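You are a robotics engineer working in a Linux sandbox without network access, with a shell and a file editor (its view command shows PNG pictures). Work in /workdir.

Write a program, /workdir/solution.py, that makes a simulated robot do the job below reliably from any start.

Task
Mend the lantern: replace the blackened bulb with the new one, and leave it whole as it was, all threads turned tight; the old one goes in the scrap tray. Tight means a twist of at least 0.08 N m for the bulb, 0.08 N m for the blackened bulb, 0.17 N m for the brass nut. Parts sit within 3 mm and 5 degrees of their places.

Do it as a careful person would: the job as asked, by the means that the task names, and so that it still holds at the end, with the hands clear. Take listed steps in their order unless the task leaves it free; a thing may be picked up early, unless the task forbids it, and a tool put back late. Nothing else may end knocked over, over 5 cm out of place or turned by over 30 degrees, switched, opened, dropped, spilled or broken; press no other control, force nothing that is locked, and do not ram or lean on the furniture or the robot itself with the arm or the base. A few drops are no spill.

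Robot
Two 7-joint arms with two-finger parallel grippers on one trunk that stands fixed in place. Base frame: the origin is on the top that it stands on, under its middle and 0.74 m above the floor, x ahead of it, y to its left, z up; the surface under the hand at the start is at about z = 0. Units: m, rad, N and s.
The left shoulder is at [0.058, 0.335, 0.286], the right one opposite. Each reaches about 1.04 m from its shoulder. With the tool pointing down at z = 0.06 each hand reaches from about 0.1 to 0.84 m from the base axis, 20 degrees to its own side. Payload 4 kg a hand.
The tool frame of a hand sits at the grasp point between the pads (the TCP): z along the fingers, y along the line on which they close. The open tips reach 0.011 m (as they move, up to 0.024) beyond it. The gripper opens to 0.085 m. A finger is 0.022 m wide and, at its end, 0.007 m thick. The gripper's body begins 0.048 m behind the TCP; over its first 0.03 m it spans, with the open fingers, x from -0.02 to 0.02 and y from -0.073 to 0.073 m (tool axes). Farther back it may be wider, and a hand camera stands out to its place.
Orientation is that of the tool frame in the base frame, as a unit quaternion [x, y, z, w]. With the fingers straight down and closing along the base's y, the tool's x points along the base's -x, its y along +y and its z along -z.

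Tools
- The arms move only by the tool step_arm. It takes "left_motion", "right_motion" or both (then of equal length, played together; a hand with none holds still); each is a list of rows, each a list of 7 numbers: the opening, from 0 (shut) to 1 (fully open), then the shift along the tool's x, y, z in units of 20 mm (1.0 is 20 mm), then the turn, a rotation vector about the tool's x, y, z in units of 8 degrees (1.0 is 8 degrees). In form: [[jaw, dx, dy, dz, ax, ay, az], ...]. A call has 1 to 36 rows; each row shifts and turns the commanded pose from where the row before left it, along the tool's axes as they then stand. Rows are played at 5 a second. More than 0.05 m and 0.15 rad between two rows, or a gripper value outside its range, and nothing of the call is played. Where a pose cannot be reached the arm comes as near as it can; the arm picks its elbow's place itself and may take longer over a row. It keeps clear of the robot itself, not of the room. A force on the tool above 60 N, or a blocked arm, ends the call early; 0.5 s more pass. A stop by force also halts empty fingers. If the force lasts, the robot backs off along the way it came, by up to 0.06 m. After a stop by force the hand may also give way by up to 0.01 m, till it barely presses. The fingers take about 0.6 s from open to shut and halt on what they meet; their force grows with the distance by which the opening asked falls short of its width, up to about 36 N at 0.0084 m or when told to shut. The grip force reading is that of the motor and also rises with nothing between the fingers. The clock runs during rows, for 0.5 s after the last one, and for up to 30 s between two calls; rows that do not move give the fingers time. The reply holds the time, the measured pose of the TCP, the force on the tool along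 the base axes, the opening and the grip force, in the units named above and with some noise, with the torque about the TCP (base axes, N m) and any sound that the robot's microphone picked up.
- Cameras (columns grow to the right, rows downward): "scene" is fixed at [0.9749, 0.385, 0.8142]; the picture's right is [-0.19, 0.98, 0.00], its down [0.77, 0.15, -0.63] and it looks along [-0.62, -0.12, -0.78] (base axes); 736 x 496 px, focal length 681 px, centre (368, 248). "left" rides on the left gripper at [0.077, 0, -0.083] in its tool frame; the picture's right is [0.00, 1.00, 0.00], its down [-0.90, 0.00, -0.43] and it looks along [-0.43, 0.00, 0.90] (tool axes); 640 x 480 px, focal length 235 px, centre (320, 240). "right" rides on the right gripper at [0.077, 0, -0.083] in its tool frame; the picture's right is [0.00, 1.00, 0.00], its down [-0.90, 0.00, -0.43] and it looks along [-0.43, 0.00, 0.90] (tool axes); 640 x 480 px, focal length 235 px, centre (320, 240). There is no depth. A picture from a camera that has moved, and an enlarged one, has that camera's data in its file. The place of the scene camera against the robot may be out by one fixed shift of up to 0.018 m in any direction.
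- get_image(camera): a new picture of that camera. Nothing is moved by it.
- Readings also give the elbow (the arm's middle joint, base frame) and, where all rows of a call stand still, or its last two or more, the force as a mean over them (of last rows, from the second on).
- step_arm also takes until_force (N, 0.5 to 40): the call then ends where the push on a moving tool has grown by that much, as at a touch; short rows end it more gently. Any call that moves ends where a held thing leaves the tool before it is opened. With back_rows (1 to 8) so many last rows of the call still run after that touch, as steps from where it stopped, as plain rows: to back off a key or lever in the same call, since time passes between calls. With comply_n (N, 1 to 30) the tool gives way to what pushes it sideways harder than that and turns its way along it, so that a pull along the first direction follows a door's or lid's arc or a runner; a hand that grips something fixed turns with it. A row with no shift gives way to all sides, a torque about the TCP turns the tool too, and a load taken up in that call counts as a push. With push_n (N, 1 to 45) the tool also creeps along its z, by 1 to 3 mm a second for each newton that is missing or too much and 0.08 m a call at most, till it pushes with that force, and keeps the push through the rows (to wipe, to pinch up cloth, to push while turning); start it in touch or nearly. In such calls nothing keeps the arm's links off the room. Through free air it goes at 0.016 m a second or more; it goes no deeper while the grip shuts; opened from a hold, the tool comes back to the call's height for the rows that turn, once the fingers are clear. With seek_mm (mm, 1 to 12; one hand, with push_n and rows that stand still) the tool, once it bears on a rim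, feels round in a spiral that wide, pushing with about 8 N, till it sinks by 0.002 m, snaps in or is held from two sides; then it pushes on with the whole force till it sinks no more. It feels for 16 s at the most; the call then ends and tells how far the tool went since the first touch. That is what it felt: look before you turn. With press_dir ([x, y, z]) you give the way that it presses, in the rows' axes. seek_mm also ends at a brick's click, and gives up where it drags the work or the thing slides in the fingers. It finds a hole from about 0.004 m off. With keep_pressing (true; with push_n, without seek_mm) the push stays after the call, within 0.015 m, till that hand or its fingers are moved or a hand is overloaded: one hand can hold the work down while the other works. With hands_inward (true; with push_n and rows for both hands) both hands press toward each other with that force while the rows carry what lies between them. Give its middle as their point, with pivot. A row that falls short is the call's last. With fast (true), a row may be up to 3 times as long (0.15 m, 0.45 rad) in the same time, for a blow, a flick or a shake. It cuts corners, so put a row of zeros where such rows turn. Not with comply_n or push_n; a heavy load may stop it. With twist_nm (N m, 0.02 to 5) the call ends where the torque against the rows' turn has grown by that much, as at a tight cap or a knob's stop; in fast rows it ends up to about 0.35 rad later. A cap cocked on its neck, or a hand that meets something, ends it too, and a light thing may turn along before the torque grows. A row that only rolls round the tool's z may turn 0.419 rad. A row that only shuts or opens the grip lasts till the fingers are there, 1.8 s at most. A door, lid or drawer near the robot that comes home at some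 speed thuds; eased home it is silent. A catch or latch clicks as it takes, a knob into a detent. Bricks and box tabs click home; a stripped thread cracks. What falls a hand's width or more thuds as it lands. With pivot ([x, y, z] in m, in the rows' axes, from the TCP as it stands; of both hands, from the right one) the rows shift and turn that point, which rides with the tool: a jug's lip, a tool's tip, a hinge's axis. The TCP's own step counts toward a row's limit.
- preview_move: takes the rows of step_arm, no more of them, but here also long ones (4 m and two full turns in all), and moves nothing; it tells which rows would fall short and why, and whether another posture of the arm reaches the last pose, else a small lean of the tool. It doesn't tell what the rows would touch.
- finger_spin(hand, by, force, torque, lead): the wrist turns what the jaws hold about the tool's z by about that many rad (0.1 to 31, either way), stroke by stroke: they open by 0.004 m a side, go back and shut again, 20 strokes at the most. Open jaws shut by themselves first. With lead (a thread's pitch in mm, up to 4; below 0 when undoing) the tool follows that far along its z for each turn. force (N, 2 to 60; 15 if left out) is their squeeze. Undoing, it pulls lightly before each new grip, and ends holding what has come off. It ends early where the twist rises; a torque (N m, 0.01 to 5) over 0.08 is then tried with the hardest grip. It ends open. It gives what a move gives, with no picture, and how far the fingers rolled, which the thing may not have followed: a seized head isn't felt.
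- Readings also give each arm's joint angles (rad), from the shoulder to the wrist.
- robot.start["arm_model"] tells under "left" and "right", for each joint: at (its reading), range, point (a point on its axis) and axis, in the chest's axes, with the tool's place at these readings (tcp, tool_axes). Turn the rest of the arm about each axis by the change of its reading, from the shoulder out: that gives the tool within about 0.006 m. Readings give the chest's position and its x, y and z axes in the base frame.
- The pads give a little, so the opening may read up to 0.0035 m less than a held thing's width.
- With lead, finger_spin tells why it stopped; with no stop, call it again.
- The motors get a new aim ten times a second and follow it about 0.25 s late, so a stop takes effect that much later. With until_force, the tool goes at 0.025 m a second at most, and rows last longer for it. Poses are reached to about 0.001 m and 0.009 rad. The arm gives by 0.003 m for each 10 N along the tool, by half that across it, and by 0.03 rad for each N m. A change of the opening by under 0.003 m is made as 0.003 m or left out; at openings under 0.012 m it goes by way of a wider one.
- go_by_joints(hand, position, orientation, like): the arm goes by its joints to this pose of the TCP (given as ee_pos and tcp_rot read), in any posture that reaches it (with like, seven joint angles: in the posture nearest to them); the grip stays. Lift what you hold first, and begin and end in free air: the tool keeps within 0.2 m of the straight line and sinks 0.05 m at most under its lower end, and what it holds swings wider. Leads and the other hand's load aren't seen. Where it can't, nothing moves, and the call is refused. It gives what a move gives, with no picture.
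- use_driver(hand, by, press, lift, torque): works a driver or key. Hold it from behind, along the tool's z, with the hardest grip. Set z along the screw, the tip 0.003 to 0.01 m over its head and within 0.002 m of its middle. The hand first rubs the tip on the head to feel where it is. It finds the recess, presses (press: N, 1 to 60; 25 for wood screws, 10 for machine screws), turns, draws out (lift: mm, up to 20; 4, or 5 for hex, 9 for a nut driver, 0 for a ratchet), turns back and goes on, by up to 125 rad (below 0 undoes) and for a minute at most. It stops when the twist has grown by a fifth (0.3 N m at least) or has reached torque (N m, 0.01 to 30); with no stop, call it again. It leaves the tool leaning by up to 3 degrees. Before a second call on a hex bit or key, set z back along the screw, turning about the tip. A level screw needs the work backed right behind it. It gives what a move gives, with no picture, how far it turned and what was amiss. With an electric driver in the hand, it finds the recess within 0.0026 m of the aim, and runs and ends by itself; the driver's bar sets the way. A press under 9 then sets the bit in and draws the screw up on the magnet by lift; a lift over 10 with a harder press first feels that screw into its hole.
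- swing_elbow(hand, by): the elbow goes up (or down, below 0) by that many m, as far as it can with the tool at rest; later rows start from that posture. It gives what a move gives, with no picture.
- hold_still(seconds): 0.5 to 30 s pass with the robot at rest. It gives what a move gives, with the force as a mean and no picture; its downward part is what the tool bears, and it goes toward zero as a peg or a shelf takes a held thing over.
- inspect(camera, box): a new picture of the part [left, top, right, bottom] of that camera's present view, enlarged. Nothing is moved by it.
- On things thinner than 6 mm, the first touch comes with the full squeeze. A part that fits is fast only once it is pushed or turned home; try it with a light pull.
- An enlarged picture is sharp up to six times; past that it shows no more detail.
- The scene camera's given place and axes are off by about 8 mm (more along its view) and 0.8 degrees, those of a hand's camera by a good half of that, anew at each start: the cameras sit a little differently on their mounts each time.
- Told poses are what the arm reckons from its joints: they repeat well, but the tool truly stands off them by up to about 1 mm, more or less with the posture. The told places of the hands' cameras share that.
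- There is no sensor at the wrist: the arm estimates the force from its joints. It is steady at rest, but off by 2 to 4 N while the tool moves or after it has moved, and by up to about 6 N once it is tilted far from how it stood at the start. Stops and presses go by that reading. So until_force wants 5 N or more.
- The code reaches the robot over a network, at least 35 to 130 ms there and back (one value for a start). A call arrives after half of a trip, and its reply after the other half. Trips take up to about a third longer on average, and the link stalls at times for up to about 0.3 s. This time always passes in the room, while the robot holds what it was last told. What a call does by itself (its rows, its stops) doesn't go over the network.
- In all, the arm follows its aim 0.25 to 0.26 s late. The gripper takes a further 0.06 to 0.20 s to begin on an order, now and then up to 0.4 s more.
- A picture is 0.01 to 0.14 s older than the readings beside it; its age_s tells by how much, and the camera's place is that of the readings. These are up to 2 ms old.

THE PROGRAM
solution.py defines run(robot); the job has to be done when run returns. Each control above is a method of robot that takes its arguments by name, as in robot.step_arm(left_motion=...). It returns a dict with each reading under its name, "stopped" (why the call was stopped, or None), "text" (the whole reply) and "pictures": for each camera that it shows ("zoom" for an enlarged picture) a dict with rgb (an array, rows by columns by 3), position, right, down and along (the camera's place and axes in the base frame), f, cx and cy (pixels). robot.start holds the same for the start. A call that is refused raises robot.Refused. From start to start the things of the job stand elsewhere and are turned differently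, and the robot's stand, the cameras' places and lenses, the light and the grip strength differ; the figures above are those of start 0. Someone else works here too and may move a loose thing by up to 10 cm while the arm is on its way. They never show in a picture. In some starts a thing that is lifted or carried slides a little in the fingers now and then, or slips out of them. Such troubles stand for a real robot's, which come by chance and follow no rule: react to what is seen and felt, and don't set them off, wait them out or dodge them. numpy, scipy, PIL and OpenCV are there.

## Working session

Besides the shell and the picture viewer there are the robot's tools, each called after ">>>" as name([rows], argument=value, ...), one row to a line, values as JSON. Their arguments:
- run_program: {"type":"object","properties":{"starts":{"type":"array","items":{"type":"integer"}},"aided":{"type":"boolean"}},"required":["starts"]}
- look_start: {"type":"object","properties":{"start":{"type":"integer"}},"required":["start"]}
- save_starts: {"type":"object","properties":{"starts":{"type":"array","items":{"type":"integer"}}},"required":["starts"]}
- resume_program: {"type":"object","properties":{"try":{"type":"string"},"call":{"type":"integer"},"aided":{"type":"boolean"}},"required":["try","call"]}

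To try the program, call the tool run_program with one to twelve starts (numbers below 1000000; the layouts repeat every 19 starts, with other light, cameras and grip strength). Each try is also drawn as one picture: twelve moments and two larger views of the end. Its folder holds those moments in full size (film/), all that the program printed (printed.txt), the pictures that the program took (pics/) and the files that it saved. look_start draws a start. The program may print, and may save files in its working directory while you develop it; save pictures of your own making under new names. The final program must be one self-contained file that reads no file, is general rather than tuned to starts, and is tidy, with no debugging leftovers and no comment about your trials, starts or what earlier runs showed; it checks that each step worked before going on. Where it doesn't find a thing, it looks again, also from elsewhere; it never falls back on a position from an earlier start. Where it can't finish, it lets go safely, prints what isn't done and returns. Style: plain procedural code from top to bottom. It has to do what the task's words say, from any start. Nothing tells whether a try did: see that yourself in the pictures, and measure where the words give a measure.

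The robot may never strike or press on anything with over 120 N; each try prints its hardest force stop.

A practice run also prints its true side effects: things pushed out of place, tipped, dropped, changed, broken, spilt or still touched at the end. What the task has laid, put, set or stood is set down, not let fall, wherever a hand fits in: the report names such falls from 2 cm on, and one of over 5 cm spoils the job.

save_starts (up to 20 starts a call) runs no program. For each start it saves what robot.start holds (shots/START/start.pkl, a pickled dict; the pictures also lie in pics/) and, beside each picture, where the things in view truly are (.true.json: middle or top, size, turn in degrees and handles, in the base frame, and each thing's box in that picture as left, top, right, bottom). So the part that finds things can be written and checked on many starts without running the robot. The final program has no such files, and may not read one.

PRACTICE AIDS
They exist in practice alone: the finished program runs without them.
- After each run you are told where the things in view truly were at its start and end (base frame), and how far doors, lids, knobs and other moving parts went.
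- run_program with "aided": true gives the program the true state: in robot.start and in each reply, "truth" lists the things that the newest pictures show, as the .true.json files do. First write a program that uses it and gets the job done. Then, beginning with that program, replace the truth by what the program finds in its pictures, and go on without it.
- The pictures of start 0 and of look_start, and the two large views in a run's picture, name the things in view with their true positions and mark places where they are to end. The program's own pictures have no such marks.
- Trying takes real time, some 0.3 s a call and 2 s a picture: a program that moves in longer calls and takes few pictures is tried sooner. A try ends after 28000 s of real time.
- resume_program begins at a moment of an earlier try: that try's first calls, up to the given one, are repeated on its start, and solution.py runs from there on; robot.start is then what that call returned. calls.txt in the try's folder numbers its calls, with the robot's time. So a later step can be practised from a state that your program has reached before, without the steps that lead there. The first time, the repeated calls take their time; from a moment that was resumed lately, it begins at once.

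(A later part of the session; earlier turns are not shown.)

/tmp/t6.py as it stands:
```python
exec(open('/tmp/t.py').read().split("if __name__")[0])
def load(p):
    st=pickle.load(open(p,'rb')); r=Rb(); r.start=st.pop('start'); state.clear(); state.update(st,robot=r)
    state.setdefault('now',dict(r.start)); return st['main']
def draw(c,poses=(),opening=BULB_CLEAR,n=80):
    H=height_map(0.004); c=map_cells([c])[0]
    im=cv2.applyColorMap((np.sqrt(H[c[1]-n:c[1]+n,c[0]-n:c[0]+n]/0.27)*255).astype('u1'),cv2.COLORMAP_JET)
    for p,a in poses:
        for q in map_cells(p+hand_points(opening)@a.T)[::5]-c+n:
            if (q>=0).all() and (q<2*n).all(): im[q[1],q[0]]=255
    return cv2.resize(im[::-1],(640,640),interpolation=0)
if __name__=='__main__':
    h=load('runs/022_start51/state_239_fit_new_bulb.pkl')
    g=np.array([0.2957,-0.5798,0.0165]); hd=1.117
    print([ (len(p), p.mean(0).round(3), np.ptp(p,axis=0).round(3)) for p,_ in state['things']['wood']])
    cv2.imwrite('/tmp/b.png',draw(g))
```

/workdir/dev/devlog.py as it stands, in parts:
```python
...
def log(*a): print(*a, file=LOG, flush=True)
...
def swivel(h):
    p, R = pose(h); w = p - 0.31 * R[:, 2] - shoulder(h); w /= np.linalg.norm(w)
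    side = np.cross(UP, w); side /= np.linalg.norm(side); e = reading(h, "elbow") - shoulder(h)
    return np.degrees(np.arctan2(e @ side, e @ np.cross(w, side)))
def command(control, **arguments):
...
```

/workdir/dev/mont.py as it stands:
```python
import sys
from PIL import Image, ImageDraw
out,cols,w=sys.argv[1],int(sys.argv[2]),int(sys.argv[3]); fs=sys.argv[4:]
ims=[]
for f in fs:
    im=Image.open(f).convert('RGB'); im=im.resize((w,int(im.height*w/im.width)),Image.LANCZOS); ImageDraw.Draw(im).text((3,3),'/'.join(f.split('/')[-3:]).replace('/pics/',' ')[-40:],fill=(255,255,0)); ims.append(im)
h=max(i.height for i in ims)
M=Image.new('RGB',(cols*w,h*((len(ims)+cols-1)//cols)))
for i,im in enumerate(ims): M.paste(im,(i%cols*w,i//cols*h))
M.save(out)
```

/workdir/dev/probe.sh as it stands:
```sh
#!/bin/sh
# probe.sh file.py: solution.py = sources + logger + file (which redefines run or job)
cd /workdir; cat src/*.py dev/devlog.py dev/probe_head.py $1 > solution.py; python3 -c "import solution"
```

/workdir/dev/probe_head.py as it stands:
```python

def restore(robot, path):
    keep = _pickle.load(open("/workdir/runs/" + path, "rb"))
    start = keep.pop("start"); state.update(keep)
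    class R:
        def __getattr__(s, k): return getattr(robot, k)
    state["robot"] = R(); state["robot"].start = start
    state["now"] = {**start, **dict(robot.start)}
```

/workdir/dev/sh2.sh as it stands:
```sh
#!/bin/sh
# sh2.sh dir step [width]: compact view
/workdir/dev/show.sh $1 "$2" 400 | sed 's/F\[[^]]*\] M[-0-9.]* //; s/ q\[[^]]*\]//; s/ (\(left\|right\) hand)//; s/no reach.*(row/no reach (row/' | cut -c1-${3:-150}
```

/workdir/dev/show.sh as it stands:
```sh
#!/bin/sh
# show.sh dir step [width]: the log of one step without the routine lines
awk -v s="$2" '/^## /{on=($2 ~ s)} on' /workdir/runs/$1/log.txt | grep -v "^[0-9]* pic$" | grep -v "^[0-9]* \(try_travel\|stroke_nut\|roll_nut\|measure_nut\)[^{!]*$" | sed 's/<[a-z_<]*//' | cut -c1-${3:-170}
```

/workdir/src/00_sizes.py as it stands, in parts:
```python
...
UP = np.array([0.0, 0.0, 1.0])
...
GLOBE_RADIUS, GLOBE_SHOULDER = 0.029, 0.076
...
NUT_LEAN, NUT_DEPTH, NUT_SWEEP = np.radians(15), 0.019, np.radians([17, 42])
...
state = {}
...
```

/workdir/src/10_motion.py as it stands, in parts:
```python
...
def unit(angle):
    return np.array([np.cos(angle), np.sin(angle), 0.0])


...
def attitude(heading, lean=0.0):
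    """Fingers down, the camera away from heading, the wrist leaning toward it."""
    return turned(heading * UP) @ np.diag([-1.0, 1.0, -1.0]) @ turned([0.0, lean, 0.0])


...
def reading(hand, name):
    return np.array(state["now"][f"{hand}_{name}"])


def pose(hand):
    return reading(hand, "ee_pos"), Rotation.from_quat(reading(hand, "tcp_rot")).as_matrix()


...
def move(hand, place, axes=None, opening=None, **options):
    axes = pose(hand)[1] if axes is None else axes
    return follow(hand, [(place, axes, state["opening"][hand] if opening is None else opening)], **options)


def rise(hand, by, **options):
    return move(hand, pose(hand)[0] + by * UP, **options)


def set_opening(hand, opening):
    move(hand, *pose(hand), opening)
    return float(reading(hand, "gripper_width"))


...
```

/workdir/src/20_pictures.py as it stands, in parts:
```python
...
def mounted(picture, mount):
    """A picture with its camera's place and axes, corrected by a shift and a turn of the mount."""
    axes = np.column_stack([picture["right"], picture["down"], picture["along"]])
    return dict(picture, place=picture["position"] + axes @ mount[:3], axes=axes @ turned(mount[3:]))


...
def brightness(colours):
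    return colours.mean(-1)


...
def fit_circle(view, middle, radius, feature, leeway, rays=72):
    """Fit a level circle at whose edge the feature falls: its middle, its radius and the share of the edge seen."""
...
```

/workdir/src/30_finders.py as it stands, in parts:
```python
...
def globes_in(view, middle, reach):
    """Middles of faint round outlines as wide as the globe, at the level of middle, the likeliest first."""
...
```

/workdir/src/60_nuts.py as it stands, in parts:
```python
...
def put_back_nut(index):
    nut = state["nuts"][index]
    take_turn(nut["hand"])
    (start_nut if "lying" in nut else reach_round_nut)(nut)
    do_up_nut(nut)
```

```bash
cd /workdir; cut -c1-250 runs/024_start55/log.txt | sed 's/test<_run_code//; s/M-*0\.[0-9]* //'
```

```text
{'hand': 'left', 'stud': array([ 0.2003, -0.3411,  0.075 ]), 'near': np.float64(2.0568393213882525), 'far': np.float64(1.6205070083896702), 'waiting': array([ 0.2386, -0.3152,  0.072 ]), 'radius': np.float64(0.012376187792034754), 'height': 0.0060754
447 set_opening<_run_code l t1044 193.2 -328.2 92.9 y118 l15 F[ 2 -1  1] w85.2/0 e23
448 _run_code<_run_module_as_main l t1046 193.0 -328.3 92.5 y118 l15 F[ 2 -2 -1] w85.2/0 e7 q[ 1.4  0.9 -0.1  1.2  0.2  0.8 -0.5] !left hand out of reach, approached as far as the arm can: row 1
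449  l t1046 204.2 -335.0 100.2 y118 l15 F[ 0 -2 -1] w85.2/0 e8
450 <_run_module_as_main l t1047 204.1 -334.9 100.4 y118 l15 F[ 0 -2 -2] w85.2/0 e8 q[ 1.3  0.9 -0.1  1.2  0.2  0.8 -0.4] !left hand out of reach, approached as far as the arm can: row 1
451  l t1049 198.5 -336.5 100.1 y118 l15 F[ 0 -1  1] w85.2/0 e7
452  l t1050 196.5 -335.2 99.9 y118 l15 F[ 3 -2 -1] w85.2/0 e7
453  l t1051 196.1 -332.7 100.5 y118 l15 F[ 2  0 -2] w85.2/0 e7
454  l t1051 195.2 -331.9 100.3 y118 l15 F[3 0 0] w85.2/0 e7
455  l t1052 195.0 -331.9 100.3 y118 l15 F[2 0 0] w85.2/0 e7
456  l t1053 195.0 -331.9 100.3 y118 l15 F[2 0 0] w85.2/0 e7 !left hand out of reach, approached as far as the arm can: row 1 (row 1: the arm would meet the robot's body; short by 0.004 m and 0.0 rad)
== result 118 120 15 10 e7
457  l t1054 203.4 -333.9 100.7 y118 l15 F[-1 -2  0] w85.2/0 e7
458 <_run_module_as_main l t1055 203.3 -333.9 100.7 y118 l15 F[-1 -2  0] w85.2/0 e7 q[ 1.3  0.9 -0.1  1.2  0.2  0.8 -0.5] !left hand out of reach, approached as far as the arm can: row 1
459  l t1055 198.4 -336.5 99.5 y118 l15 F[ 3 -1 -1] w85.2/0 e7
460  l t1056 195.5 -335.9 101.2 y118 l15 F[ 2 -2  0] w85.2/0 e7
461  l t1057 194.7 -335.0 99.5 y118 l15 F[ 2 -1  0] w85.2/0 e7
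462  l t1058 194.8 -335.1 99.7 y118 l15 F[ 2 -1 -1] w85.2/0 e7
463  l t1058 194.8 -335.1 99.6 y118 l15 F[ 2 -1 -1] w85.2/0 e7 !left hand out of reach, approached as far as the arm can: row 1 (row 1: the arm would meet the robot's body; short by 0.005 m and 0.0 rad)
== result 118 150 15 8 e7
464  l t1060 203.5 -334.9 101.2 y118 l15 F[ 2 -1  0] w85.2/0 e7
465 <_run_module_as_main l t1060 203.3 -334.6 100.7 y118 l15 F[ 2 -1  0] w85.2/0 e7 q[ 1.3  0.9 -0.1  1.2  0.2  0.8 -0.5] !left hand out of reach, approached as far as the arm can: row 1
466  l t1061 198.3 -336.9 100.8 y118 l15 F[0 0 0] w85.2/0 e7
467  l t1062 195.6 -336.6 100.1 y118 l15 F[1 0 0] w85.2/0 e7
468  l t1063 194.7 -336.4 100.3 y118 l15 F[ 1 -2  0] w85.2/0 e7
469  l t1063 194.9 -336.4 100.5 y118 l15 F[ 1 -1  0] w85.2/0 e7
470  l t1064 194.9 -336.4 100.4 y118 l15 F[ 0 -1  0] w85.2/0 e7 !left hand out of reach, approached as far as the arm can: row 1 (row 1: the arm would meet the robot's body; short by 0.005 m and 0.0 rad)
== result 118 180 15 8 e7
471  l t1065 202.3 -334.8 100.2 y118 l15 F[ 1 -1 -2] w85.2/0 e8
472 <_run_module_as_main l t1066 202.8 -334.8 100.1 y118 l14 F[ 1 -2 -1] w85.2/0 e8 q[ 1.3  0.9 -0.1  1.2  0.2  0.8 -0.4] !left hand out of reach, approached as far as the arm can: row 1
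473  l t1066 198.2 -336.7 100.8 y118 l15 F[ 1 -2  0] w85.2/0 e7
474  l t1067 195.5 -337.8 99.7 y118 l15 F[2 1 0] w85.2/0 e7
475  l t1068 194.9 -339.1 100.4 y118 l15 F[ 1 -1  0] w85.2/0 e7
476  l t1069 194.5 -338.9 100.8 y118 l15 F[ 2 -2  0] w85.2/0 e7
477  l t1070 194.5 -338.9 100.7 y118 l15 F[ 1 -2  0] w85.2/0 e7 !left hand out of reach, approached as far as the arm can: row 1 (row 1: the arm would meet the robot's body; short by 0.004 m and 0.0 rad)
== result 118 210 15 8 e7
478  l t1070 203.4 -334.9 101.0 y118 l15 F[ 2 -2  0] w85.2/0 e7
479 <_run_module_as_main l t1071 203.6 -334.8 100.5 y118 l15 F[ 2 -2  0] w85.2/0 e7 q[ 1.3  0.9 -0.1  1.2  0.2  0.8 -0.5] !left hand out of reach, approached as far as the arm can: row 1
480  l t1072 198.0 -336.3 99.4 y118 l15 F[ 2 -1 -2] w85.2/0 e7
481  l t1074 196.7 -338.5 102.3 y118 l15 F[0 1 0] w85.2/0 e7
482  l t1074 196.9 -340.3 100.0 y118 l15 F[1 1 1] w85.2/0 e7
483  l t1075 194.7 -342.4 100.3 y118 l15 F[ 0 -1 -1] w85.2/0 e7
484  l t1076 194.1 -343.4 100.5 y118 l15 F[2 0 1] w85.2/0 e16
485  l t1077 194.0 -343.6 100.3 y118 l15 F[2 1 0] w85.2/0 e16
486  l t1078 194.0 -343.6 100.5 y118 l15 F[2 1 0] w85.2/0 e16 !left hand out of reach, approached as far as the arm can: row 1 (row 1: the arm would meet the robot's body; short by 0.004 m and 0.0 rad)
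== result 118 240 15 12 e16
487  l t1080 203.0 -334.2 99.0 y114 l15 F[ 2 -2 -1] w85.2/0 e17
488 <_run_module_as_main l t1081 203.0 -334.3 99.4 y114 l16 F[ 3 -1  0] w85.2/0 e11 q[ 1.3  0.9 -0.2  1.2  0.3  0.8 -0.4] !left hand out of reach, approached as far as the arm can: row 1
489  l t1082 197.7 -337.1 100.6 y114 l15 F[0 0 0] w85.2/0 e11
490  l t1082 196.9 -335.9 100.3 y114 l15 F[ 0 -1  0] w85.2/0 e11
491  l t1083 195.2 -337.3 100.4 y114 l15 F[ 1 -1  0] w85.2/0 e11
492  l t1084 194.9 -337.3 100.7 y114 l15 F[ 1 -1 -1] w85.2/0 e11
493  l t1085 194.9 -337.3 100.7 y114 l15 F[ 1 -1  0] w85.2/0 e11 !left hand out of reach, approached as far as the arm can: row 1 (row 1: the arm would meet the robot's body; short by 0.005 m and 0.0 rad)
== result 114 190 15 8 e11
494  l t1086 203.6 -334.4 100.5 y111 l15 F[ 1  0 -1] w85.2/0 e12
495 <_run_module_as_main l t1086 203.9 -334.5 100.3 y111 l15 F[1 0 0] w85.2/0 e12 q[ 1.3  0.9 -0.2  1.2  0.3  0.8 -0.4] !left hand out of reach, approached as far as the arm can: row 1
496  l t1087 199.0 -336.3 100.3 y111 l15 F[1 1 0] w85.2/0 e12
497  l t1088 196.8 -336.2 100.3 y111 l15 F[ 1 -1 -1] w85.2/0 e12
498  l t1089 194.8 -337.6 100.2 y111 l15 F[ 1 -1 -1] w85.2/0 e12
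499  l t1089 194.7 -337.5 100.5 y111 l15 F[ 1 -1 -1] w85.2/0 e12
500  l t1090 194.7 -337.6 100.5 y111 l15 F[ 1 -1 -1] w85.2/0 e12 !left hand out of reach, approached as far as the arm can: row 1 (row 1: the arm would meet the robot's body; short by 0.004 m and 0.0 rad)
== result 111 190 15 8 e12
501  l t1091 204.6 -334.2 100.3 y106 l15 F[2 0 0] w85.2/0 e13
502 <_run_module_as_main l t1092 204.8 -334.0 100.1 y106 l15 F[1 0 0] w85.2/0 e2 q[ 1.4  0.9 -0.   1.2  0.   0.8 -0.1] !left hand out of reach, approached as far as the arm can: row 1
503  l t1093 198.9 -336.6 100.2 y106 l15 F[ 1 -1 -2] w85.2/0 e3
504  l t1094 196.9 -336.3 99.8 y106 l15 F[ 2 -1 -1] w85.2/0 e2
505  l t1095 195.8 -336.7 101.0 y106 l15 F[1 0 0] w85.2/0 e2
506  l t1096 196.0 -336.7 100.7 y106 l15 F[ 1 -1  0] w85.2/0 e2
507  l t1096 195.9 -336.7 100.7 y106 l15 F[ 1 -1  0] w85.2/0 e2 !left hand out of reach, approached as far as the arm can: row 1 (row 1: the arm would meet the robot's body; short by 0.005 m and 0.0 rad)
== result 106 190 15 8 e2
508  l t1097 202.6 -335.2 100.3 y118 l13 F[1 0 1] w85.2/0 e-2
509 <_run_module_as_main l t1098 203.9 -335.2 100.0 y118 l13 F[ 0 -2  0] w85.2/0 e-1 q[ 1.4  0.9  0.1  1.1  0.   0.9 -0.3] !left hand out of reach, approached as far as the arm can: row 1
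510  l t1099 198.4 -337.4 100.6 y118 l13 F[ 1  0 -1] w85.2/0 e-1
511  l t1100 196.2 -338.2 100.7 y118 l13 F[0 0 0] w85.2/0 e-1
512  l t1100 193.8 -337.3 101.3 y118 l13 F[ 1  0 -1] w85.2/0 e-1
513  l t1101 193.0 -337.7 99.6 y118 l13 F[0 0 1] w85.2/0 e-1
514  l t1102 193.1 -338.0 100.1 y118 l13 F[0 0 0] w85.2/0 e-1
515  l t1103 193.1 -338.0 100.0 y118 l13 F[0 0 0] w85.2/0 e-1 !left hand out of reach, approached as far as the arm can: row 1 (row 1: the arm would meet the robot's body; short by 0.005 m and 0.017 rad)
== result 118 190 13 10 e-1
```

```bash
cd /workdir; cat > /tmp/p1.py <<'EOF'
def run(robot):
    import glob
    restore(robot, sorted(glob.glob("/workdir/runs/022_start55/state_*put_back_nut.pkl"))[-1].split("runs/")[1])
    state["opening"]["right"]=float(reading("right","gripper_width"))
    nut=state["nuts"][0]
    rise("left",0.012)
    set_opening("left",0.028)
    top=nut["stud"]+0.016*UP
    def test(hd,way,lean=15,out=0.0):
        a0=attitude(np.radians(hd),np.radians(lean)); p0=top-0.005*UP-NUT_DEPTH*a0[:,2]+out*unit(np.radians(hd))
        move("left",p0+0.004*unit(np.radians(20)),a0)
        if abs(swivel("left"))>10: command("swing_elbow",hand="left",by=0.3)
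        for k in range(0,16):
            try: move("left", p0+0.002*k*unit(np.radians(way)), a0)
            except Trouble as t: break
            if abs(swivel("left"))>25: break
        log("== result", hd,way,lean,out, k*2, "e%.0f"%swivel("left"), (pose("left")[0]-p0)@unit(np.radians(way))*1000, pose("left")[0])
    for hd in (118,111,106,99,93): test(hd,180)
    for hd in (118,111,106): test(hd,180,15,0.009)
    test(118,180,12)
    set_opening("left",0.04)
    test(118,180)
    set_opening("left",0.018)
    test(118,180)
EOF
dev/probe.sh /tmp/p1.py
```

```text
(no output)
```

>>> resume_program(try="022_start55", call=496)

```text
start 55: the program ran to its end; ended at 1125 s after 99 calls; force stops 0; side effects: none; picture: runs/025_start55/film.png
truly, at the start (base frame, m): glass globe middle [0.247, -0.389, 0.103], turned -45.0 degrees; wire cage middle [0.247, -0.389, 0.12], turned -45.0 degrees; bulb middle [0.26, -0.567, 0.016], turned -107.0 degrees; brass nut middle [0.201, -0.342, 0.067], turned -45.0 degrees; brass nut middle [0.294, -0.436, 0.067], turned -45.0 degrees; blackened bulb middle [0.247, -0.389, 0.098], turned -45.0 degrees; scrap tray top [0.535, -0.459, 0.004], turned 136.0 degrees; bulb block middle [0.452, -0.574, 0.012], turned -46.0 degrees; leaflet middle [0.384, -0.144, 0.133], turned -55.0 degrees; scrap tray middle [0.535, -0.459, 0.015], turned -44.0 degrees
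truly, at the end (base frame, m): glass globe middle [0.624, -0.634, 0.047], turned 34.0 degrees; wire cage middle [0.46, -0.755, 0.064], turned -137.0 degrees; bulb middle [0.26, -0.567, 0.016], turned -107.0 degrees; brass nut middle [0.201, -0.342, 0.069], turned 102.0 degrees; brass nut middle [0.256, -0.462, 0.064], turned 119.0 degrees; blackened bulb middle [0.159, -0.39, 0.076], turned 99.0 degrees; scrap tray top [0.535, -0.459, 0.004], turned 136.0 degrees; bulb block middle [0.452, -0.574, 0.012], turned -46.0 degrees; scrap tray middle [0.535, -0.459, 0.015], turned -44.0 degrees
```

```bash
cd /workdir; d=$(ls -d runs/0*_start55 | tail -1); grep "==" $d/log.txt; cat $d/printed.txt; grep -c force $d/log.txt; python3 - <<'EOF'
import pickle,numpy as np
for s in list(range(19))+list(range(100,119)):
    try: st=pickle.load(open(f'/workdir/shots/{s}/start.pkl','rb'))
    except Exception as e: continue
    print(s,np.round(np.array(st['arm_model']['right']['point'][0])+st['chest position'],4),np.round(st['chest position'],4),end=' | ')
EOF
```

```text
== result 118 180 15 0.0 12 e7 7.842133027684245 [ 0.1901 -0.3366  0.1044]
== result 111 180 15 0.0 12 e9 8.18849191832524 [ 0.1903 -0.3369  0.105 ]
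== result 106 180 15 0.0 14 e11 9.495324730446175 [ 0.1894 -0.3366  0.1042]
== result 99 180 15 0.0 16 e18 12.98151231936795 [ 0.1865 -0.3362  0.1044]
== result 93 180 15 0.0 18 e14 14.893423175594666 [ 0.1851 -0.3369  0.1041]
== result 118 180 15 0.009 6 e5 2.716888962611214 [ 0.191  -0.3287  0.105 ]
== result 111 180 15 0.009 10 e7 5.763180372417548 [ 0.1895 -0.3283  0.1046]
== result 106 180 15 0.009 12 e9 8.81458852809322 [ 0.1876 -0.3276  0.1045]
== result 118 180 12 0.0 14 e6 10.696224575978103 [ 0.1877 -0.3377  0.1047]
== result 118 180 15 0.0 10 e5 6.142133027684238 [ 0.1918 -0.3369  0.1046]
== result 118 180 15 0.0 14 e5 9.542133027684224 [ 0.1884 -0.3364  0.1044]
0
0 [ 0.0601 -0.3299  0.1573] [1.000e-04 1.000e-04 2.856e-01] | 1 [ 0.0598 -0.3298  0.1575] [-2.000e-04  2.000e-04  2.858e-01] | 2 [ 0.0599 -0.33    0.1574] [-1.000e-04 -0.000e+00  2.857e-01] | 3 [ 0.06   -0.33    0.1575] [0.     0.     0.2858] | 4 [ 0.0598 -0.3302  0.1575] [-2.000e-04 -2.000e-04  2.858e-01] | 5 [ 0.0598 -0.3301  0.1576] [-2.000e-04 -1.000e-04  2.859e-01] | 6 [ 0.06   -0.3299  0.1575] [-0.000e+00  1.000e-04  2.858e-01] | 7 [ 0.06   -0.33    0.1575] [ 0.     -0.      0.2858] | 8 [ 0.0601 -0.33    0.1575] [1.000e-04 0.000e+00 2.858e-01] | 9 [ 0.0602 -0.3298  0.1576] [2.000e-04 2.000e-04 2.859e-01] | 10 [ 0.0602 -0.33    0.1574] [2.000e-04 0.000e+00 2.857e-01] | 11 [ 0.06   -0.33    0.1573] [-0.      0.      0.2856] | 12 [ 0.0602 -0.33    0.1574] [2.000e-04 0.000e+00 2.857e-01] | 13 [ 0.06   -0.3298  0.1575] [-0.000e+00  2.000e-04  2.858e-01] | 14 [ 0.06   -0.3299  0.1577] [0.00e+00 1.00e-04 2.86e-01] | 15 [ 0.06   -0.3299  0.1576] [-0.000e+00  1.000e-04  2.859e-01] | 16 [ 0.0599 -0.33    0.1575] [-1.000e-04  0.000e+00  2.858e-01] | 17 [ 0.06   -0.33    0.1576] [ 0.     -0.      0.2859] |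 18 [ 0.0599 -0.33    0.1575] [-1.000e-04  0.000e+00  2.858e-01] | 100 [ 0.0601 -0.33    0.1575] [ 1.000e-04 -0.000e+00  2.858e-01] | 101 [ 0.06   -0.3299  0.1575] [-0.000e+00  1.000e-04  2.858e-01] | 102 [ 0.0599 -0.3301  0.1574] [-1.000e-04 -1.000e-04  2.857e-01] | 103 [ 0.0601 -0.3301  0.1574] [ 1.000e-04 -1.000e-04  2.857e-01] | 104 [ 0.06   -0.3299  0.1575] [0.000e+00 1.000e-04 2.858e-01] | 105 [ 0.06   -0.3299  0.1573] [0.000e+00 1.000e-04 2.856e-01] | 106 [ 0.06   -0.33    0.1576] [-0.      0.      0.2859] | 107 [ 0.06   -0.33    0.1573] [0.     0.     0.2856] | 108 [ 0.06   -0.3301  0.1575] [ 0.000e+00 -1.000e-04  2.858e-01] | 109 [ 0.06   -0.3298  0.1575] [-0.000e+00  2.000e-04  2.858e-01] | 110 [ 0.06   -0.3298  0.1574] [0.000e+00 2.000e-04 2.857e-01] | 111 [ 0.0599 -0.33    0.1575] [-1.000e-04  0.000e+00  2.858e-01] | 112 [ 0.0601 -0.3301  0.1575] [ 1.000e-04 -1.000e-04  2.858e-01] | 113 [ 0.06   -0.3302  0.1576] [-0.000e+00 -2.000e-04  2.859e-01] | 114 [ 0.06   -0.33    0.1576] [-0.     -0.      0.2859] | 115 [ 0.06   -0.33    0.1575] [0.     0.     0.2858] | 116 [ 0.0599 -0.3301  0.1574] [-1.000e-04 -1.000e-04  2.857e-01] | 117 [ 0.0601 -0.3299  0.1576] [1.000e-04 1.000e-04 2.859e-01] | 118 [ 0.06   -0.33    0.1575] [0.     0.     0.2858] | 
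```

```bash
cd /workdir; ls -d runs/* | wc -l; grep -H "Trying again\|Stopped" runs/0[12]*/printed.txt | cut -c6-150; grep -H "left the tool" runs/*/log.txt | cut -c6-260
```

```text
76
015_start6/printed.txt:Trying again: the left hand lost what it held.
021_start1/printed.txt:Trying again: the right hand felt nothing under it.
021_start1/printed.txt:Stopped: the new bulb is not to be seen. Not done: standing the new bulb in the socket, screwing the new bulb tight, putti
021_start13/printed.txt:Trying again: the new bulb has to be laid where it is easier to take.
021_start13/printed.txt:Trying again: the new bulb has to be laid where it is easier to take.
021_start13/printed.txt:Trying again: the new bulb has to be laid where it is easier to take.
021_start13/printed.txt:Trying again: the new bulb has been moved.
021_start15/printed.txt:Trying again: the left hand lost what it held.
021_start15/printed.txt:Trying again: a nut is on its thread.
021_start18/printed.txt:Trying again: the right hand came down on something.
021_start18/printed.txt:Trying again: a part does not go into its seat.
021_start3/printed.txt:Stopped: the left hand fell short of its path. Not done: finding the parts, taking off the near nut, taking off the far nu
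021_start6/printed.txt:Trying again: the new bulb has to be laid where it is easier to take.
021_start6/printed.txt:Trying again: the new bulb has been moved.
021_start8/printed.txt:Trying again: the new bulb has to be laid where it is easier to take.
022_start39/printed.txt:Trying again: the right hand lost what it held.
022_start44/printed.txt:Trying again: the new bulb has to be laid where it is easier to take.
022_start47/printed.txt:Trying again: the new bulb has to be laid where it is easier to take.
022_start49/printed.txt:Trying again: the right hand lost what it held.
022_start49/printed.txt:Trying again: a part does not go into its seat.
022_start49/printed.txt:Trying again: the right hand lost what it held.
022_start49/printed.txt:Stopped: the cage is not to be seen. Not done: putting back the cage, screwing the far nut tight, screwing the near nut t
022_start50/printed.txt:Trying again: the new bulb has slid in the fingers.
022_start51/printed.txt:Stopped: the right hand finds no clear way. Not done: screwing the new bulb tight, putting back the globe, putting back t
007_start16/log.txt:move r t215.7 p[0.2817, -0.4519, 0.2142] yaw 134.7 tilt 0.2 F[2.3, 0.3, -0.2] M[-0.04, 0.75, -0.05] w0.0000 30 q[-0.356, -0.009, 0.15, 2.199, 0.003, 0.955, -0.286] STOP stopped in row 4 (right hand): the held thing left the tool; the c
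007_start16/log.txt:move r t233.5 p[0.2787, -0.3928, 0.1636] yaw 133.4 tilt 11.5 F[12.7, -6.7, 7.0] M[-0.25, 0.35, 0.33] w0.0551 0 q[-0.251, 0.185, 0.031, 2.22, 0.002, 0.939, -0.543] STOP stopped in row 5 (right hand): the held thing left the tool; the co
007_start5/log.txt:move r t220.7 p[0.2765, -0.4512, 0.2186] yaw 134.8 tilt 0.2 F[-1.4, 0.7, -0.1] M[-0.18, -0.2, -0.08] w0.0000 30 q[-0.204, -0.035, 0.307, 2.208, 0.009, 0.969, -0.283] STOP stopped in row 4 (right hand): the held thing left the tool; the 
007_start5/log.txt:move r t236.3 p[0.2557, -0.386, 0.1512] yaw 135.0 tilt 0.6 F[0.9, 3.6, 12.5] M[-0.07, -0.34, -0.06] w0.0588 19 q[-0.148, 0.009, 0.131, 2.461, 0.005, 0.663, -0.508] STOP stopped in row 3 (right hand): the held thing left the tool; the co
009_start16/log.txt:move l t444.0 p[0.1967, -0.3228, 0.108] yaw 92.9 tilt 14.7 F[-1.5, -0.4, 0.5] M[-0.11, -0.1, -0.09] w0.0185 0 STOP stopped in row 1 (left hand): the held thing left the tool; the commanded pose is now the measured one [([0.201, -0.342,
009_start16/log.txt:stopped in row 1 (left hand): the held thing left the tool; the commanded pose is now the measured one
009_start5/log.txt:move l t443.9 p[0.1958, -0.3225, 0.1091] yaw 93.3 tilt 15.0 F[-1.0, -2.0, -1.4] M[0.05, -0.15, -0.1] w0.0180 0 STOP stopped in row 1 (left hand): the held thing left the tool; the commanded pose is now the measured one [([0.201, -0.342,
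009_start5/log.txt:stopped in row 1 (left hand): the held thing left the tool; the commanded pose is now the measured one
014_start5/log.txt:200 take_off_nut r t411 295.1 -440.5 114.7 y-87 l15 F[ 2  2 -2] M0.26 w17.7/0 !row 1 (right hand): the held thing left the tool
015_start6/log.txt:166 take_off_cage l t390 389.0 248.7 258.9 y135 l0 F[ 0  0 -1] M-0.05 w12.2/0 !row 4 (left hand): the held thing left the tool {globe [388 247 103] y45 t0} {cage [381 246 131] y39 t3}
021_start15/log.txt:561 land<lower_into<start_nut l t1213 203.1 -340.3 112.2 y93 l15 F[ 2  0 -1] M0.15 w17.3/0 e11 !row 1 (left hand): the held thing left the tool
022_start39/log.txt:333 try_travel<travel_to_any<put_back_cage r t842 559.1 -713.5 172.3 y143 l0 F[2 0 1] M0.06 w11.5/0 e9 q[-0.6  0.9  0.2  0.9 -0.2  1.3  0.1] !row 1 (right hand): the held thing left the tool {cage [ 564 -724   64] y-143 t0}
022_start49/log.txt:329 try_travel<travel_to_any<put_back_cage r t839 503.7 -555.8 211.6 y174 l0 F[ 0 -2 -2] M0.18 w12.0/0 e6 q[-0.3  0.5  0.2  1.5 -0.1  1.2  0.5] !row 6 (right hand): the held thing left the tool {cage [ 549 -603   64] y-110 t0} {old [ 4
022_start49/log.txt:440 try_travel<travel_to_any<put_back_cage r t978 375.0 -460.7 291.3 y-161 l0 F[-1 -2 -3] M-0.01 w12.3/0 e-0 q[-0.3  0.1  0.1  1.8 -0.   1.2  0.7] !row 12 (right hand): the held thing left the tool {cage [ 387 -503   70] y-104 t69} {ol
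```

```bash
cd /workdir; dev/sh2.sh 022_start49 "take_off_cage|put_back_cage" 190 | head -90
```

```text
## take_off_cage at call 187 t433
188 set_opening r t434 259.0 -466.2 115.2 y-61 l15 w50.1/0 e-47
189 mind_posture r t436 259.0 -466.2 115.2 y-61 l15 w50.1/0 e-12 !right hand out of reach, approached as far as the arm can: row 1
194 close_in r t442 246.8 -389.5 223.0 y-134 l0 w50.1/0 e10
195 close_in r t444 247.2 -388.5 193.4 y-134 l0 w50.1/0 e6
196 set_opening r t445 247.0 -388.5 193.2 y-134 l0 w21.9/36 e6 {cage [ 247 -388  120] y-45 t0 hand[ 0.4 -0.3 73.2]}
197 set_aside r t447 247.6 -388.6 211.9 y-134 l0 w21.9/36 e9 {cage [ 248 -389  139] y-45 t0 hand[-0.   0.2 72.9]}
198 set_aside r t449 247.5 -389.0 306.4 y-134 l0 w21.9/36 e17 {cage [ 248 -389  233] y-45 t0 hand[ 0.4  0.2 73.4]}
200 try_travel r t450 247.2 -388.9 322.1 y-134 l0 w21.9/36 e18 {cage [ 247 -389  249] y-45 t0 hand[-0.2 -0.2 73.1]}
201 try_travel r t454 615.4 -673.8 172.1 y148 l0 w21.9/36 e-21 {cage [ 615 -674   99] y-122 t0 hand[-0.3  0.2 73.1]}
202 feel_down r t458 614.8 -674.2 137.0 y148 l0 w21.9/36 e-21 !row 19: force {cage [ 615 -674   64] y-122 t0 hand[ 0.  -0.4 73. ]}
203 set_opening r t460 614.8 -674.1 136.9 y148 l0 w49.5/0 e-21
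204 leave r t461 614.5 -674.2 187.8 y148 l0 w49.5/0 e-21
## put_back_cage at call 311 t821
312 set_opening r t822 246.9 -388.8 178.3 y-107 l0 w50.1/0 e-1
  = find_cage ([ 0.6142 -0.6741  0.0015], -3.69326)
322 close_in r t831 614.0 -673.3 167.3 y148 l0 w50.1/0 e14
323 close_in r t833 614.3 -675.1 137.1 y148 l0 w50.1/0 e14
324 set_opening r t834 614.5 -674.9 137.1 y148 l0 w21.9/36 e14 {cage [ 614 -675   64] y-122 t0 hand[-0.3  0.5 73.1]}
325 put_back_cage r t836 614.6 -675.1 156.1 y148 l0 w21.9/36 e14 {cage [ 614 -675   83] y-122 t0 hand[-0.5  0.5 73.1]}
  = cage_in_hand ([-0.0004  0.0007  0.1356], 0.00668)
328 try_travel r t837 614.1 -675.0 172.7 y148 l0 w21.9/36 e14 {cage [ 614 -675  100] y-122 t0 hand[-0.   0.2 72.7]}
329 try_travel r t839 503.7 -555.8 211.6 y174 l0 w12.0/0 e6 !row 6: the held thing left the tool {cage [ 549 -603   64] y-110 t0} {old [ 451 -517   21] y120 t91} {tray [ 458 -514   15] y-44 
330 set_opening r t840 503.5 -555.8 211.5 y174 l0 w50.1/0 e6
331 leave r t841 503.6 -555.4 262.2 y174 l0 w50.1/0 e6
  RAISE put_back_cage Slipped('the right hand lost what it held') ['put_back_cage', 'travel_to_any', 'try_travel', 'follow']
332 _run_code r t843 503.8 -555.4 261.7 y174 l0 w50.1/0 e6
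## put_back_cage at call 332 t843
333 set_opening r t844 503.8 -555.3 261.8 y174 l0 w50.1/0 e6
  = find_cage ([ 0.5484 -0.6027  0.0015], -3.47101)
350 close_in r t856 547.9 -603.1 166.7 y161 l0 w50.1/0 e9
351 close_in r t858 548.7 -602.1 136.6 y161 l0 w50.1/0 e9
352 set_opening r t859 548.2 -602.3 137.1 y161 l0 w21.9/36 e9
353 put_back_cage r t860 548.5 -602.5 157.3 y161 l0 w21.9/37 e9 {cage [ 550 -603   84] y-110 t0 hand[ 1.5  0.2 73.3]}
  = cage_in_hand ([0.001  0.0005 0.1359], 0.00170)
356 try_travel r t862 548.7 -603.2 202.0 y161 l0 w21.9/37 e9 {cage [ 550 -604  129] y-110 t0 hand[ 1.4  0.5 73. ]}
357 try_travel r t866 244.9 -390.0 322.8 y-134 l0 w21.3/34 e-3 {cage [ 245 -389  245] y-49 t0 hand[ 0.8 -0.3 77.8]}
358 try_travel r t866 246.4 -389.1 317.9 y-134 l0 w21.3/34 e-3 {cage [ 247 -388  240] y-49 t0 hand[ 1.6 -0.5 77.9]}
359 lower_into r t871 246.5 -389.2 216.6 y-134 l0 w21.3/34 e-2 {cage [ 247 -388  138] y-49 t0 hand[ 1.  -0.8 78.6]}
360 land r t872 246.5 -389.2 216.9 y-134 l0 w21.3/34 e-2 {cage [ 248 -388  139] y-49 t0 hand[ 1.7 -0.  77.9]}
361 land r t873 245.4 -389.5 216.4 y-134 l0 w21.3/34 e-2 {cage [ 246 -388  138] y-49 t0 hand[ 0.9 -0.4 78.4]}
362 land r t874 245.8 -389.0 215.7 y-134 l0 w21.3/34 e-2 {cage [ 246 -389  137] y-49 t0 hand[ 0.6 -0.  78.7]}
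363 land r t874 246.1 -389.1 216.5 y-134 l0 w21.3/34 e-2 {cage [ 246 -389  138] y-49 t0 hand[ 0.4 -0.3 78.5]}
364 feel_down r t876 246.3 -389.3 209.2 y-134 l0 w21.3/34 e-2 !row 6: force {cage [ 247 -389  131] y-49 t0 hand[ 1.1  0.3 78.2]}
365 land r t878 246.2 -389.2 223.9 y-134 l0 w21.3/34 e-2 {cage [ 247 -389  146] y-49 t0 hand[ 1.1  0.3 77.9]}
366 land r t879 246.8 -388.8 224.8 y-134 l0 w21.3/34 e-2 {cage [ 248 -387  147] y-49 t0 hand[ 1.7  0.1 77.8]}
367 land r t879 246.7 -388.6 224.4 y-134 l0 w21.3/35 e-2 {cage [ 248 -388  146] y-49 t0 hand[ 1.1  0.2 78.4]}
368 feel_down r t882 247.6 -388.6 209.3 y-134 l0 w21.3/34 e-2 !row 10: force {cage [ 248 -388  131] y-49 t0 hand[ 0.5 -0.4 78.3]}
369 land r t883 247.2 -388.6 224.3 y-134 l0 w21.3/34 e-2 {cage [ 248 -388  146] y-49 t0 hand[ 0.8 -0.1 78.3]}
370 land r t884 245.1 -390.4 223.7 y-134 l0 w21.3/34 e-2 {cage [ 245 -390  146] y-49 t1 hand[ 0.8 -0.3 77.7]}
371 feel_down r t887 244.9 -390.1 209.2 y-134 l0 w21.3/34 e-2 !row 10: force {cage [ 245 -390  131] y-49 t0 hand[ 0.6 -0.2 78.2]}
372 land r t888 244.5 -389.8 224.1 y-134 l0 w21.3/34 e-2 {cage [ 245 -390  146] y-49 t0 hand[ 0.6  0.5 78.1]}
373 land r t889 246.4 -388.2 224.6 y-134 l0 w21.3/34 e-2 {cage [ 246 -388  146] y-49 t1 hand[ 0.4 -0.5 78.6]}
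374 land r t890 244.6 -387.7 223.7 y-134 l0 w21.3/34 e-2 {cage [ 245 -387  146] y-49 t0 hand[ 0.4  0.3 77.7]}
375 land r t891 246.0 -388.3 224.4 y-134 l0 w21.3/34 e-2 {cage [ 247 -388  146] y-49 t0 hand[ 0.8  0.3 78.4]}
376 feel_down r t893 246.0 -388.6 209.0 y-134 l0 w21.3/34 e-2 !row 10: force {cage [ 247 -388  131] y-49 t0 hand[ 1.   0.1 78. ]}
377 land r t894 245.4 -388.6 223.9 y-134 l0 w21.3/34 e-2 {cage [ 246 -388  146] y-49 t0 hand[ 0.8 -0.2 77.9]}
378 land r t895 248.0 -389.6 224.4 y-134 l0 w21.3/34 e-2 {cage [ 249 -389  146] y-49 t0 hand[ 1.   0.1 78.4]}
379 land r t896 247.0 -390.2 224.1 y-134 l0 w21.3/34 e-2 {cage [ 248 -389  146] y-49 t0 hand[ 1.5 -0.3 78.1]}
380 land r t897 247.8 -390.1 223.6 y-134 l0 w21.3/34 e-2 {cage [ 248 -389  145] y-49 t1 hand[ 1.  -0.1 78.6]}
381 feel_down r t900 247.3 -389.0 209.1 y-134 l0 w21.3/34 e-2 !row 10: force {cage [ 248 -389  131] y-49 t0 hand[ 0.5  0.5 78.1]}
382 land r t901 246.8 -389.3 224.4 y-134 l0 w21.3/35 e-2 {cage [ 248 -389  146] y-49 t0 hand[ 1.1  0.5 78.4]}
383 land r t902 244.7 -389.2 223.5 y-134 l0 w21.3/34 e-2 {cage [ 245 -389  146] y-49 t0 hand[ 0.4 -0.1 77.5]}
384 feel_down r t904 245.3 -389.2 209.0 y-134 l0 w21.3/34 e-2 !row 10: force {cage [ 246 -389  131] y-49 t0 hand[ 0.7  0.2 78. ]}
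385 land r t906 244.8 -389.2 224.4 y-134 l0 w21.3/34 e-2 {cage [ 246 -389  146] y-49 t0 hand[ 1.   0.6 78.4]}
386 land r t907 246.7 -391.0 223.6 y-134 l0 w21.3/34 e-2 {cage [ 247 -389  146] y-49 t1 hand[ 1.4 -0.6 77.6]}
387 land r t908 246.4 -390.7 224.3 y-134 l0 w21.3/34 e-2 {cage [ 247 -390  146] y-49 t0 hand[ 1.  -0.2 78.3]}
388 feel_down r t910 246.2 -390.7 209.1 y-134 l0 w21.3/34 e-2 !row 10: force {cage [ 247 -390  131] y-49 t0 hand[ 1.1  0.1 78.1]}
389 land r t911 245.9 -390.9 224.1 y-134 l0 w21.3/35 e-3 {cage [ 247 -390  146] y-49 t0 hand[ 1.5  0.  78.1]}
390 land r t912 248.1 -387.1 223.7 y-134 l0 w21.3/34 e-2 {cage [ 249 -386  146] y-49 t0 hand[ 1.6 -0.1 77.7]}
391 land r t913 248.1 -387.2 224.3 y-134 l0 w21.3/34 e-2
392 land r t914 247.3 -387.4 224.1 y-134 l0 w21.3/34 e-2 {cage [ 248 -387  146] y-49 t0 hand[ 0.8  0.1 78.1]}
393 feel_down r t916 247.7 -387.5 209.0 y-134 l0 w21.3/34 e-2 !row 10: force {cage [ 248 -387  131] y-49 t0 hand[ 0.6 -0.3 78. ]}
394 land r t918 247.0 -387.5 224.1 y-134 l0 w21.3/35 e-2 {cage [ 248 -387  146] y-49 t0 hand[ 1.1  0.2 78.1]}
395 land r t919 244.0 -391.1 223.3 y-134 l0 w21.3/34 e-3 {cage [ 244 -390  145] y-49 t1 hand[ 0.5 -0.2 78.3]}
396 feel_down r t921 244.4 -391.4 209.3 y-134 l0 w21.3/34 e-2 !row 9: force {cage [ 245 -390  131] y-49 t0 hand[ 1.2 -0.1 78.3]}
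397 land r t922 244.3 -391.2 224.6 y-134 l0 w21.3/34 e-3 {cage [ 245 -390  147] y-49 t0 hand[ 1.3  0.1 77.6]}
398 land r t923 246.6 -386.7 223.9 y-134 l0 w21.3/34 e-2 {cage [ 247 -386  146] y-49 t0 hand[ 0.8 -0.3 77.9]}
399 land r t924 246.5 -386.8 223.6 y-134 l0 w21.3/34 e-2
400 feel_down r t927 247.0 -387.1 209.1 y-134 l0 w21.3/34 e-2 !row 10: force {cage [ 247 -387  131] y-49 t0 hand[ 0.1 -0.2 78.1]}
401 land r t928 246.3 -387.3 224.1 y-134 l0 w21.3/34 e-2 {cage [ 247 -387  146] y-49 t0 hand[ 0.8  0.1 78.1]}
402 land r t929 248.4 -389.3 223.3 y-134 l0 w21.3/35 e-2 {cage [ 249 -388  145] y-49 t1 hand[ 1.1  0.1 78.3]}
403 land r t930 248.2 -388.7 224.3 y-134 l0 w21.3/35 e-2 {cage [ 249 -388  146] y-49 t0 hand[ 1.3 -0.  78.3]}
404 feel_down r t932 248.4 -388.5 209.1 y-134 l0 w21.3/34 e-2 !row 11: force {cage [ 249 -388  131] y-49 t1 hand[ 0.9  0.1 78.1]}
405 land r t934 247.9 -388.3 224.4 y-134 l0 w21.3/34 e-2 {cage [ 249 -388  146] y-49 t1 hand[ 1.   0.4 78.4]}
406 land r t934 243.9 -390.1 223.5 y-134 l0 w21.3/34 e-3 {cage [ 244 -389  146] y-49 t1 hand[ 0.9 -0.7 77.5]}
407 land r t935 244.2 -390.0 223.5 y-134 l0 w21.3/35 e-3 {cage [ 245 -389  146] y-49 t1 hand[ 1.4 -0.1 77.5]}
408 land r t936 243.3 -390.1 224.3 y-134 l0 w21.3/34 e-3 {cage [ 244 -389  147] y-49 t0 hand[ 0.7 -0.5 77.3]}
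409 feel_down r t939 243.0 -389.9 208.9 y-134 l0 w21.3/34 e-3 !row 10: force {cage [ 244 -389  131] y-49 t0 hand[ 0.8 -0.2 77.9]}
410 land r t940 242.6 -390.2 223.6 y-134 l0 w21.3/34 e-3 {cage [ 244 -389  146] y-49 t0 hand[ 1.3 -0.1 77.6]}
```

```bash
cd /workdir; cat > /tmp/g1.py <<'EOF'
exec(open('/tmp/t6.py').read().split("if __name__=='__main__':\n    h=")[0])
import re
files=[]
for d in sorted(glob.glob('runs/022_start*')):
    p=sorted(glob.glob(d+'/state_*put_back_globe*'))
    if not p: continue
    h=load(p[0])
    L=open(d+'/log.txt').read().split('\n')
    npic=0; allp=[f[:-5] for f in sorted(glob.glob(d+'/pics/*.json')) if '/000_' not in f and 'true' not in f]
    for i,l in enumerate(L):
        if l.startswith('  = find_globe'): spot=np.array([float(x) for x in re.findall(r'-?\d+\.\d+',l)])
        if re.match(r'\d+ pic',l):
            npic+=1
            if 'close_in<put_back_globe' in L[i+1]:
                f=allp[npic-1]; files.append(f+'.png'); v=mounted(pic(f),state['mount'][h])
                gs=globes_in(v,spot,0.04)
                fits=[fit_circle(v,g,GLOBE_RADIUS,lambda c:-brightness(c),0.003) for g in gs]
                f0=fit_circle(v,spot,GLOBE_RADIUS,lambda c:-brightness(c),0.003)
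                print(f,[((m-spot)[:2]*1000).round(1).tolist()+[round(r*1000,1),round(s,2)] for m,r,s in fits+[f0]])
open('/tmp/files','w').write(' '.join(files))
EOF
python3 /tmp/g1.py; python3 dev/mont.py /tmp/m.png 4 400 $(cat /tmp/files)
```

```text
runs/022_start38/pics/298_zoom [[0.9, -1.2, np.float64(28.9), np.float64(0.46)], [0.9, -1.2, np.float64(28.9), np.float64(0.46)]]
runs/022_start39/pics/344_zoom [[0.2, 0.9, np.float64(28.9), np.float64(0.44)], [0.2, 0.9, np.float64(28.9), np.float64(0.44)]]
runs/022_start40/pics/344_zoom [[-0.1, -1.2, np.float64(28.6), np.float64(0.43)], [-2.3, 1.9, np.float64(29.1), np.float64(0.64)]]
runs/022_start41/pics/333_zoom [[0.2, 0.7, np.float64(28.7), np.float64(0.43)], [0.2, 0.7, np.float64(28.7), np.float64(0.42)]]
runs/022_start44/pics/324_zoom [[-0.3, 3.0, np.float64(29.2), np.float64(0.64)], [0.5, -0.6, np.float64(28.7), np.float64(0.42)]]
runs/022_start47/pics/365_zoom [[-0.2, 0.7, np.float64(28.8), np.float64(0.44)], [-0.2, 0.7, np.float64(28.8), np.float64(0.44)]]
runs/022_start49/pics/340_zoom [[1.0, 1.0, np.float64(28.8), np.float64(0.46)], [1.0, 1.0, np.float64(28.8), np.float64(0.46)]]
runs/022_start50/pics/370_zoom [[-0.2, 0.2, np.float64(28.5), np.float64(0.44)], [-0.2, 0.2, np.float64(28.6), np.float64(0.44)]]
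runs/022_start52/pics/337_zoom [[0.4, -1.2, np.float64(28.8), np.float64(0.43)], [-16.0, 26.6, np.float64(29.2), np.float64(0.36)], [-0.6, 0.7, np.float64(27.7), np.float64(0.51)]]
runs/022_start54/pics/342_zoom [[-2.8, 0.7, np.float64(28.9), np.float64(0.58)], [-11.8, -38.2, np.float64(28.7), np.float64(0.39)], [-29.6, -10.5, np.float64(29.8), np.float64(0.24)], [-2.8, 0.7, np.float64(28.9), np.float64(0.58)]]
runs/022_start55/pics/334_zoom [[0.9, -0.1, np.float64(29.0), np.float64(0.43)], [0.9, -0.1, np.float64(29.0), np.float64(0.43)]]
```

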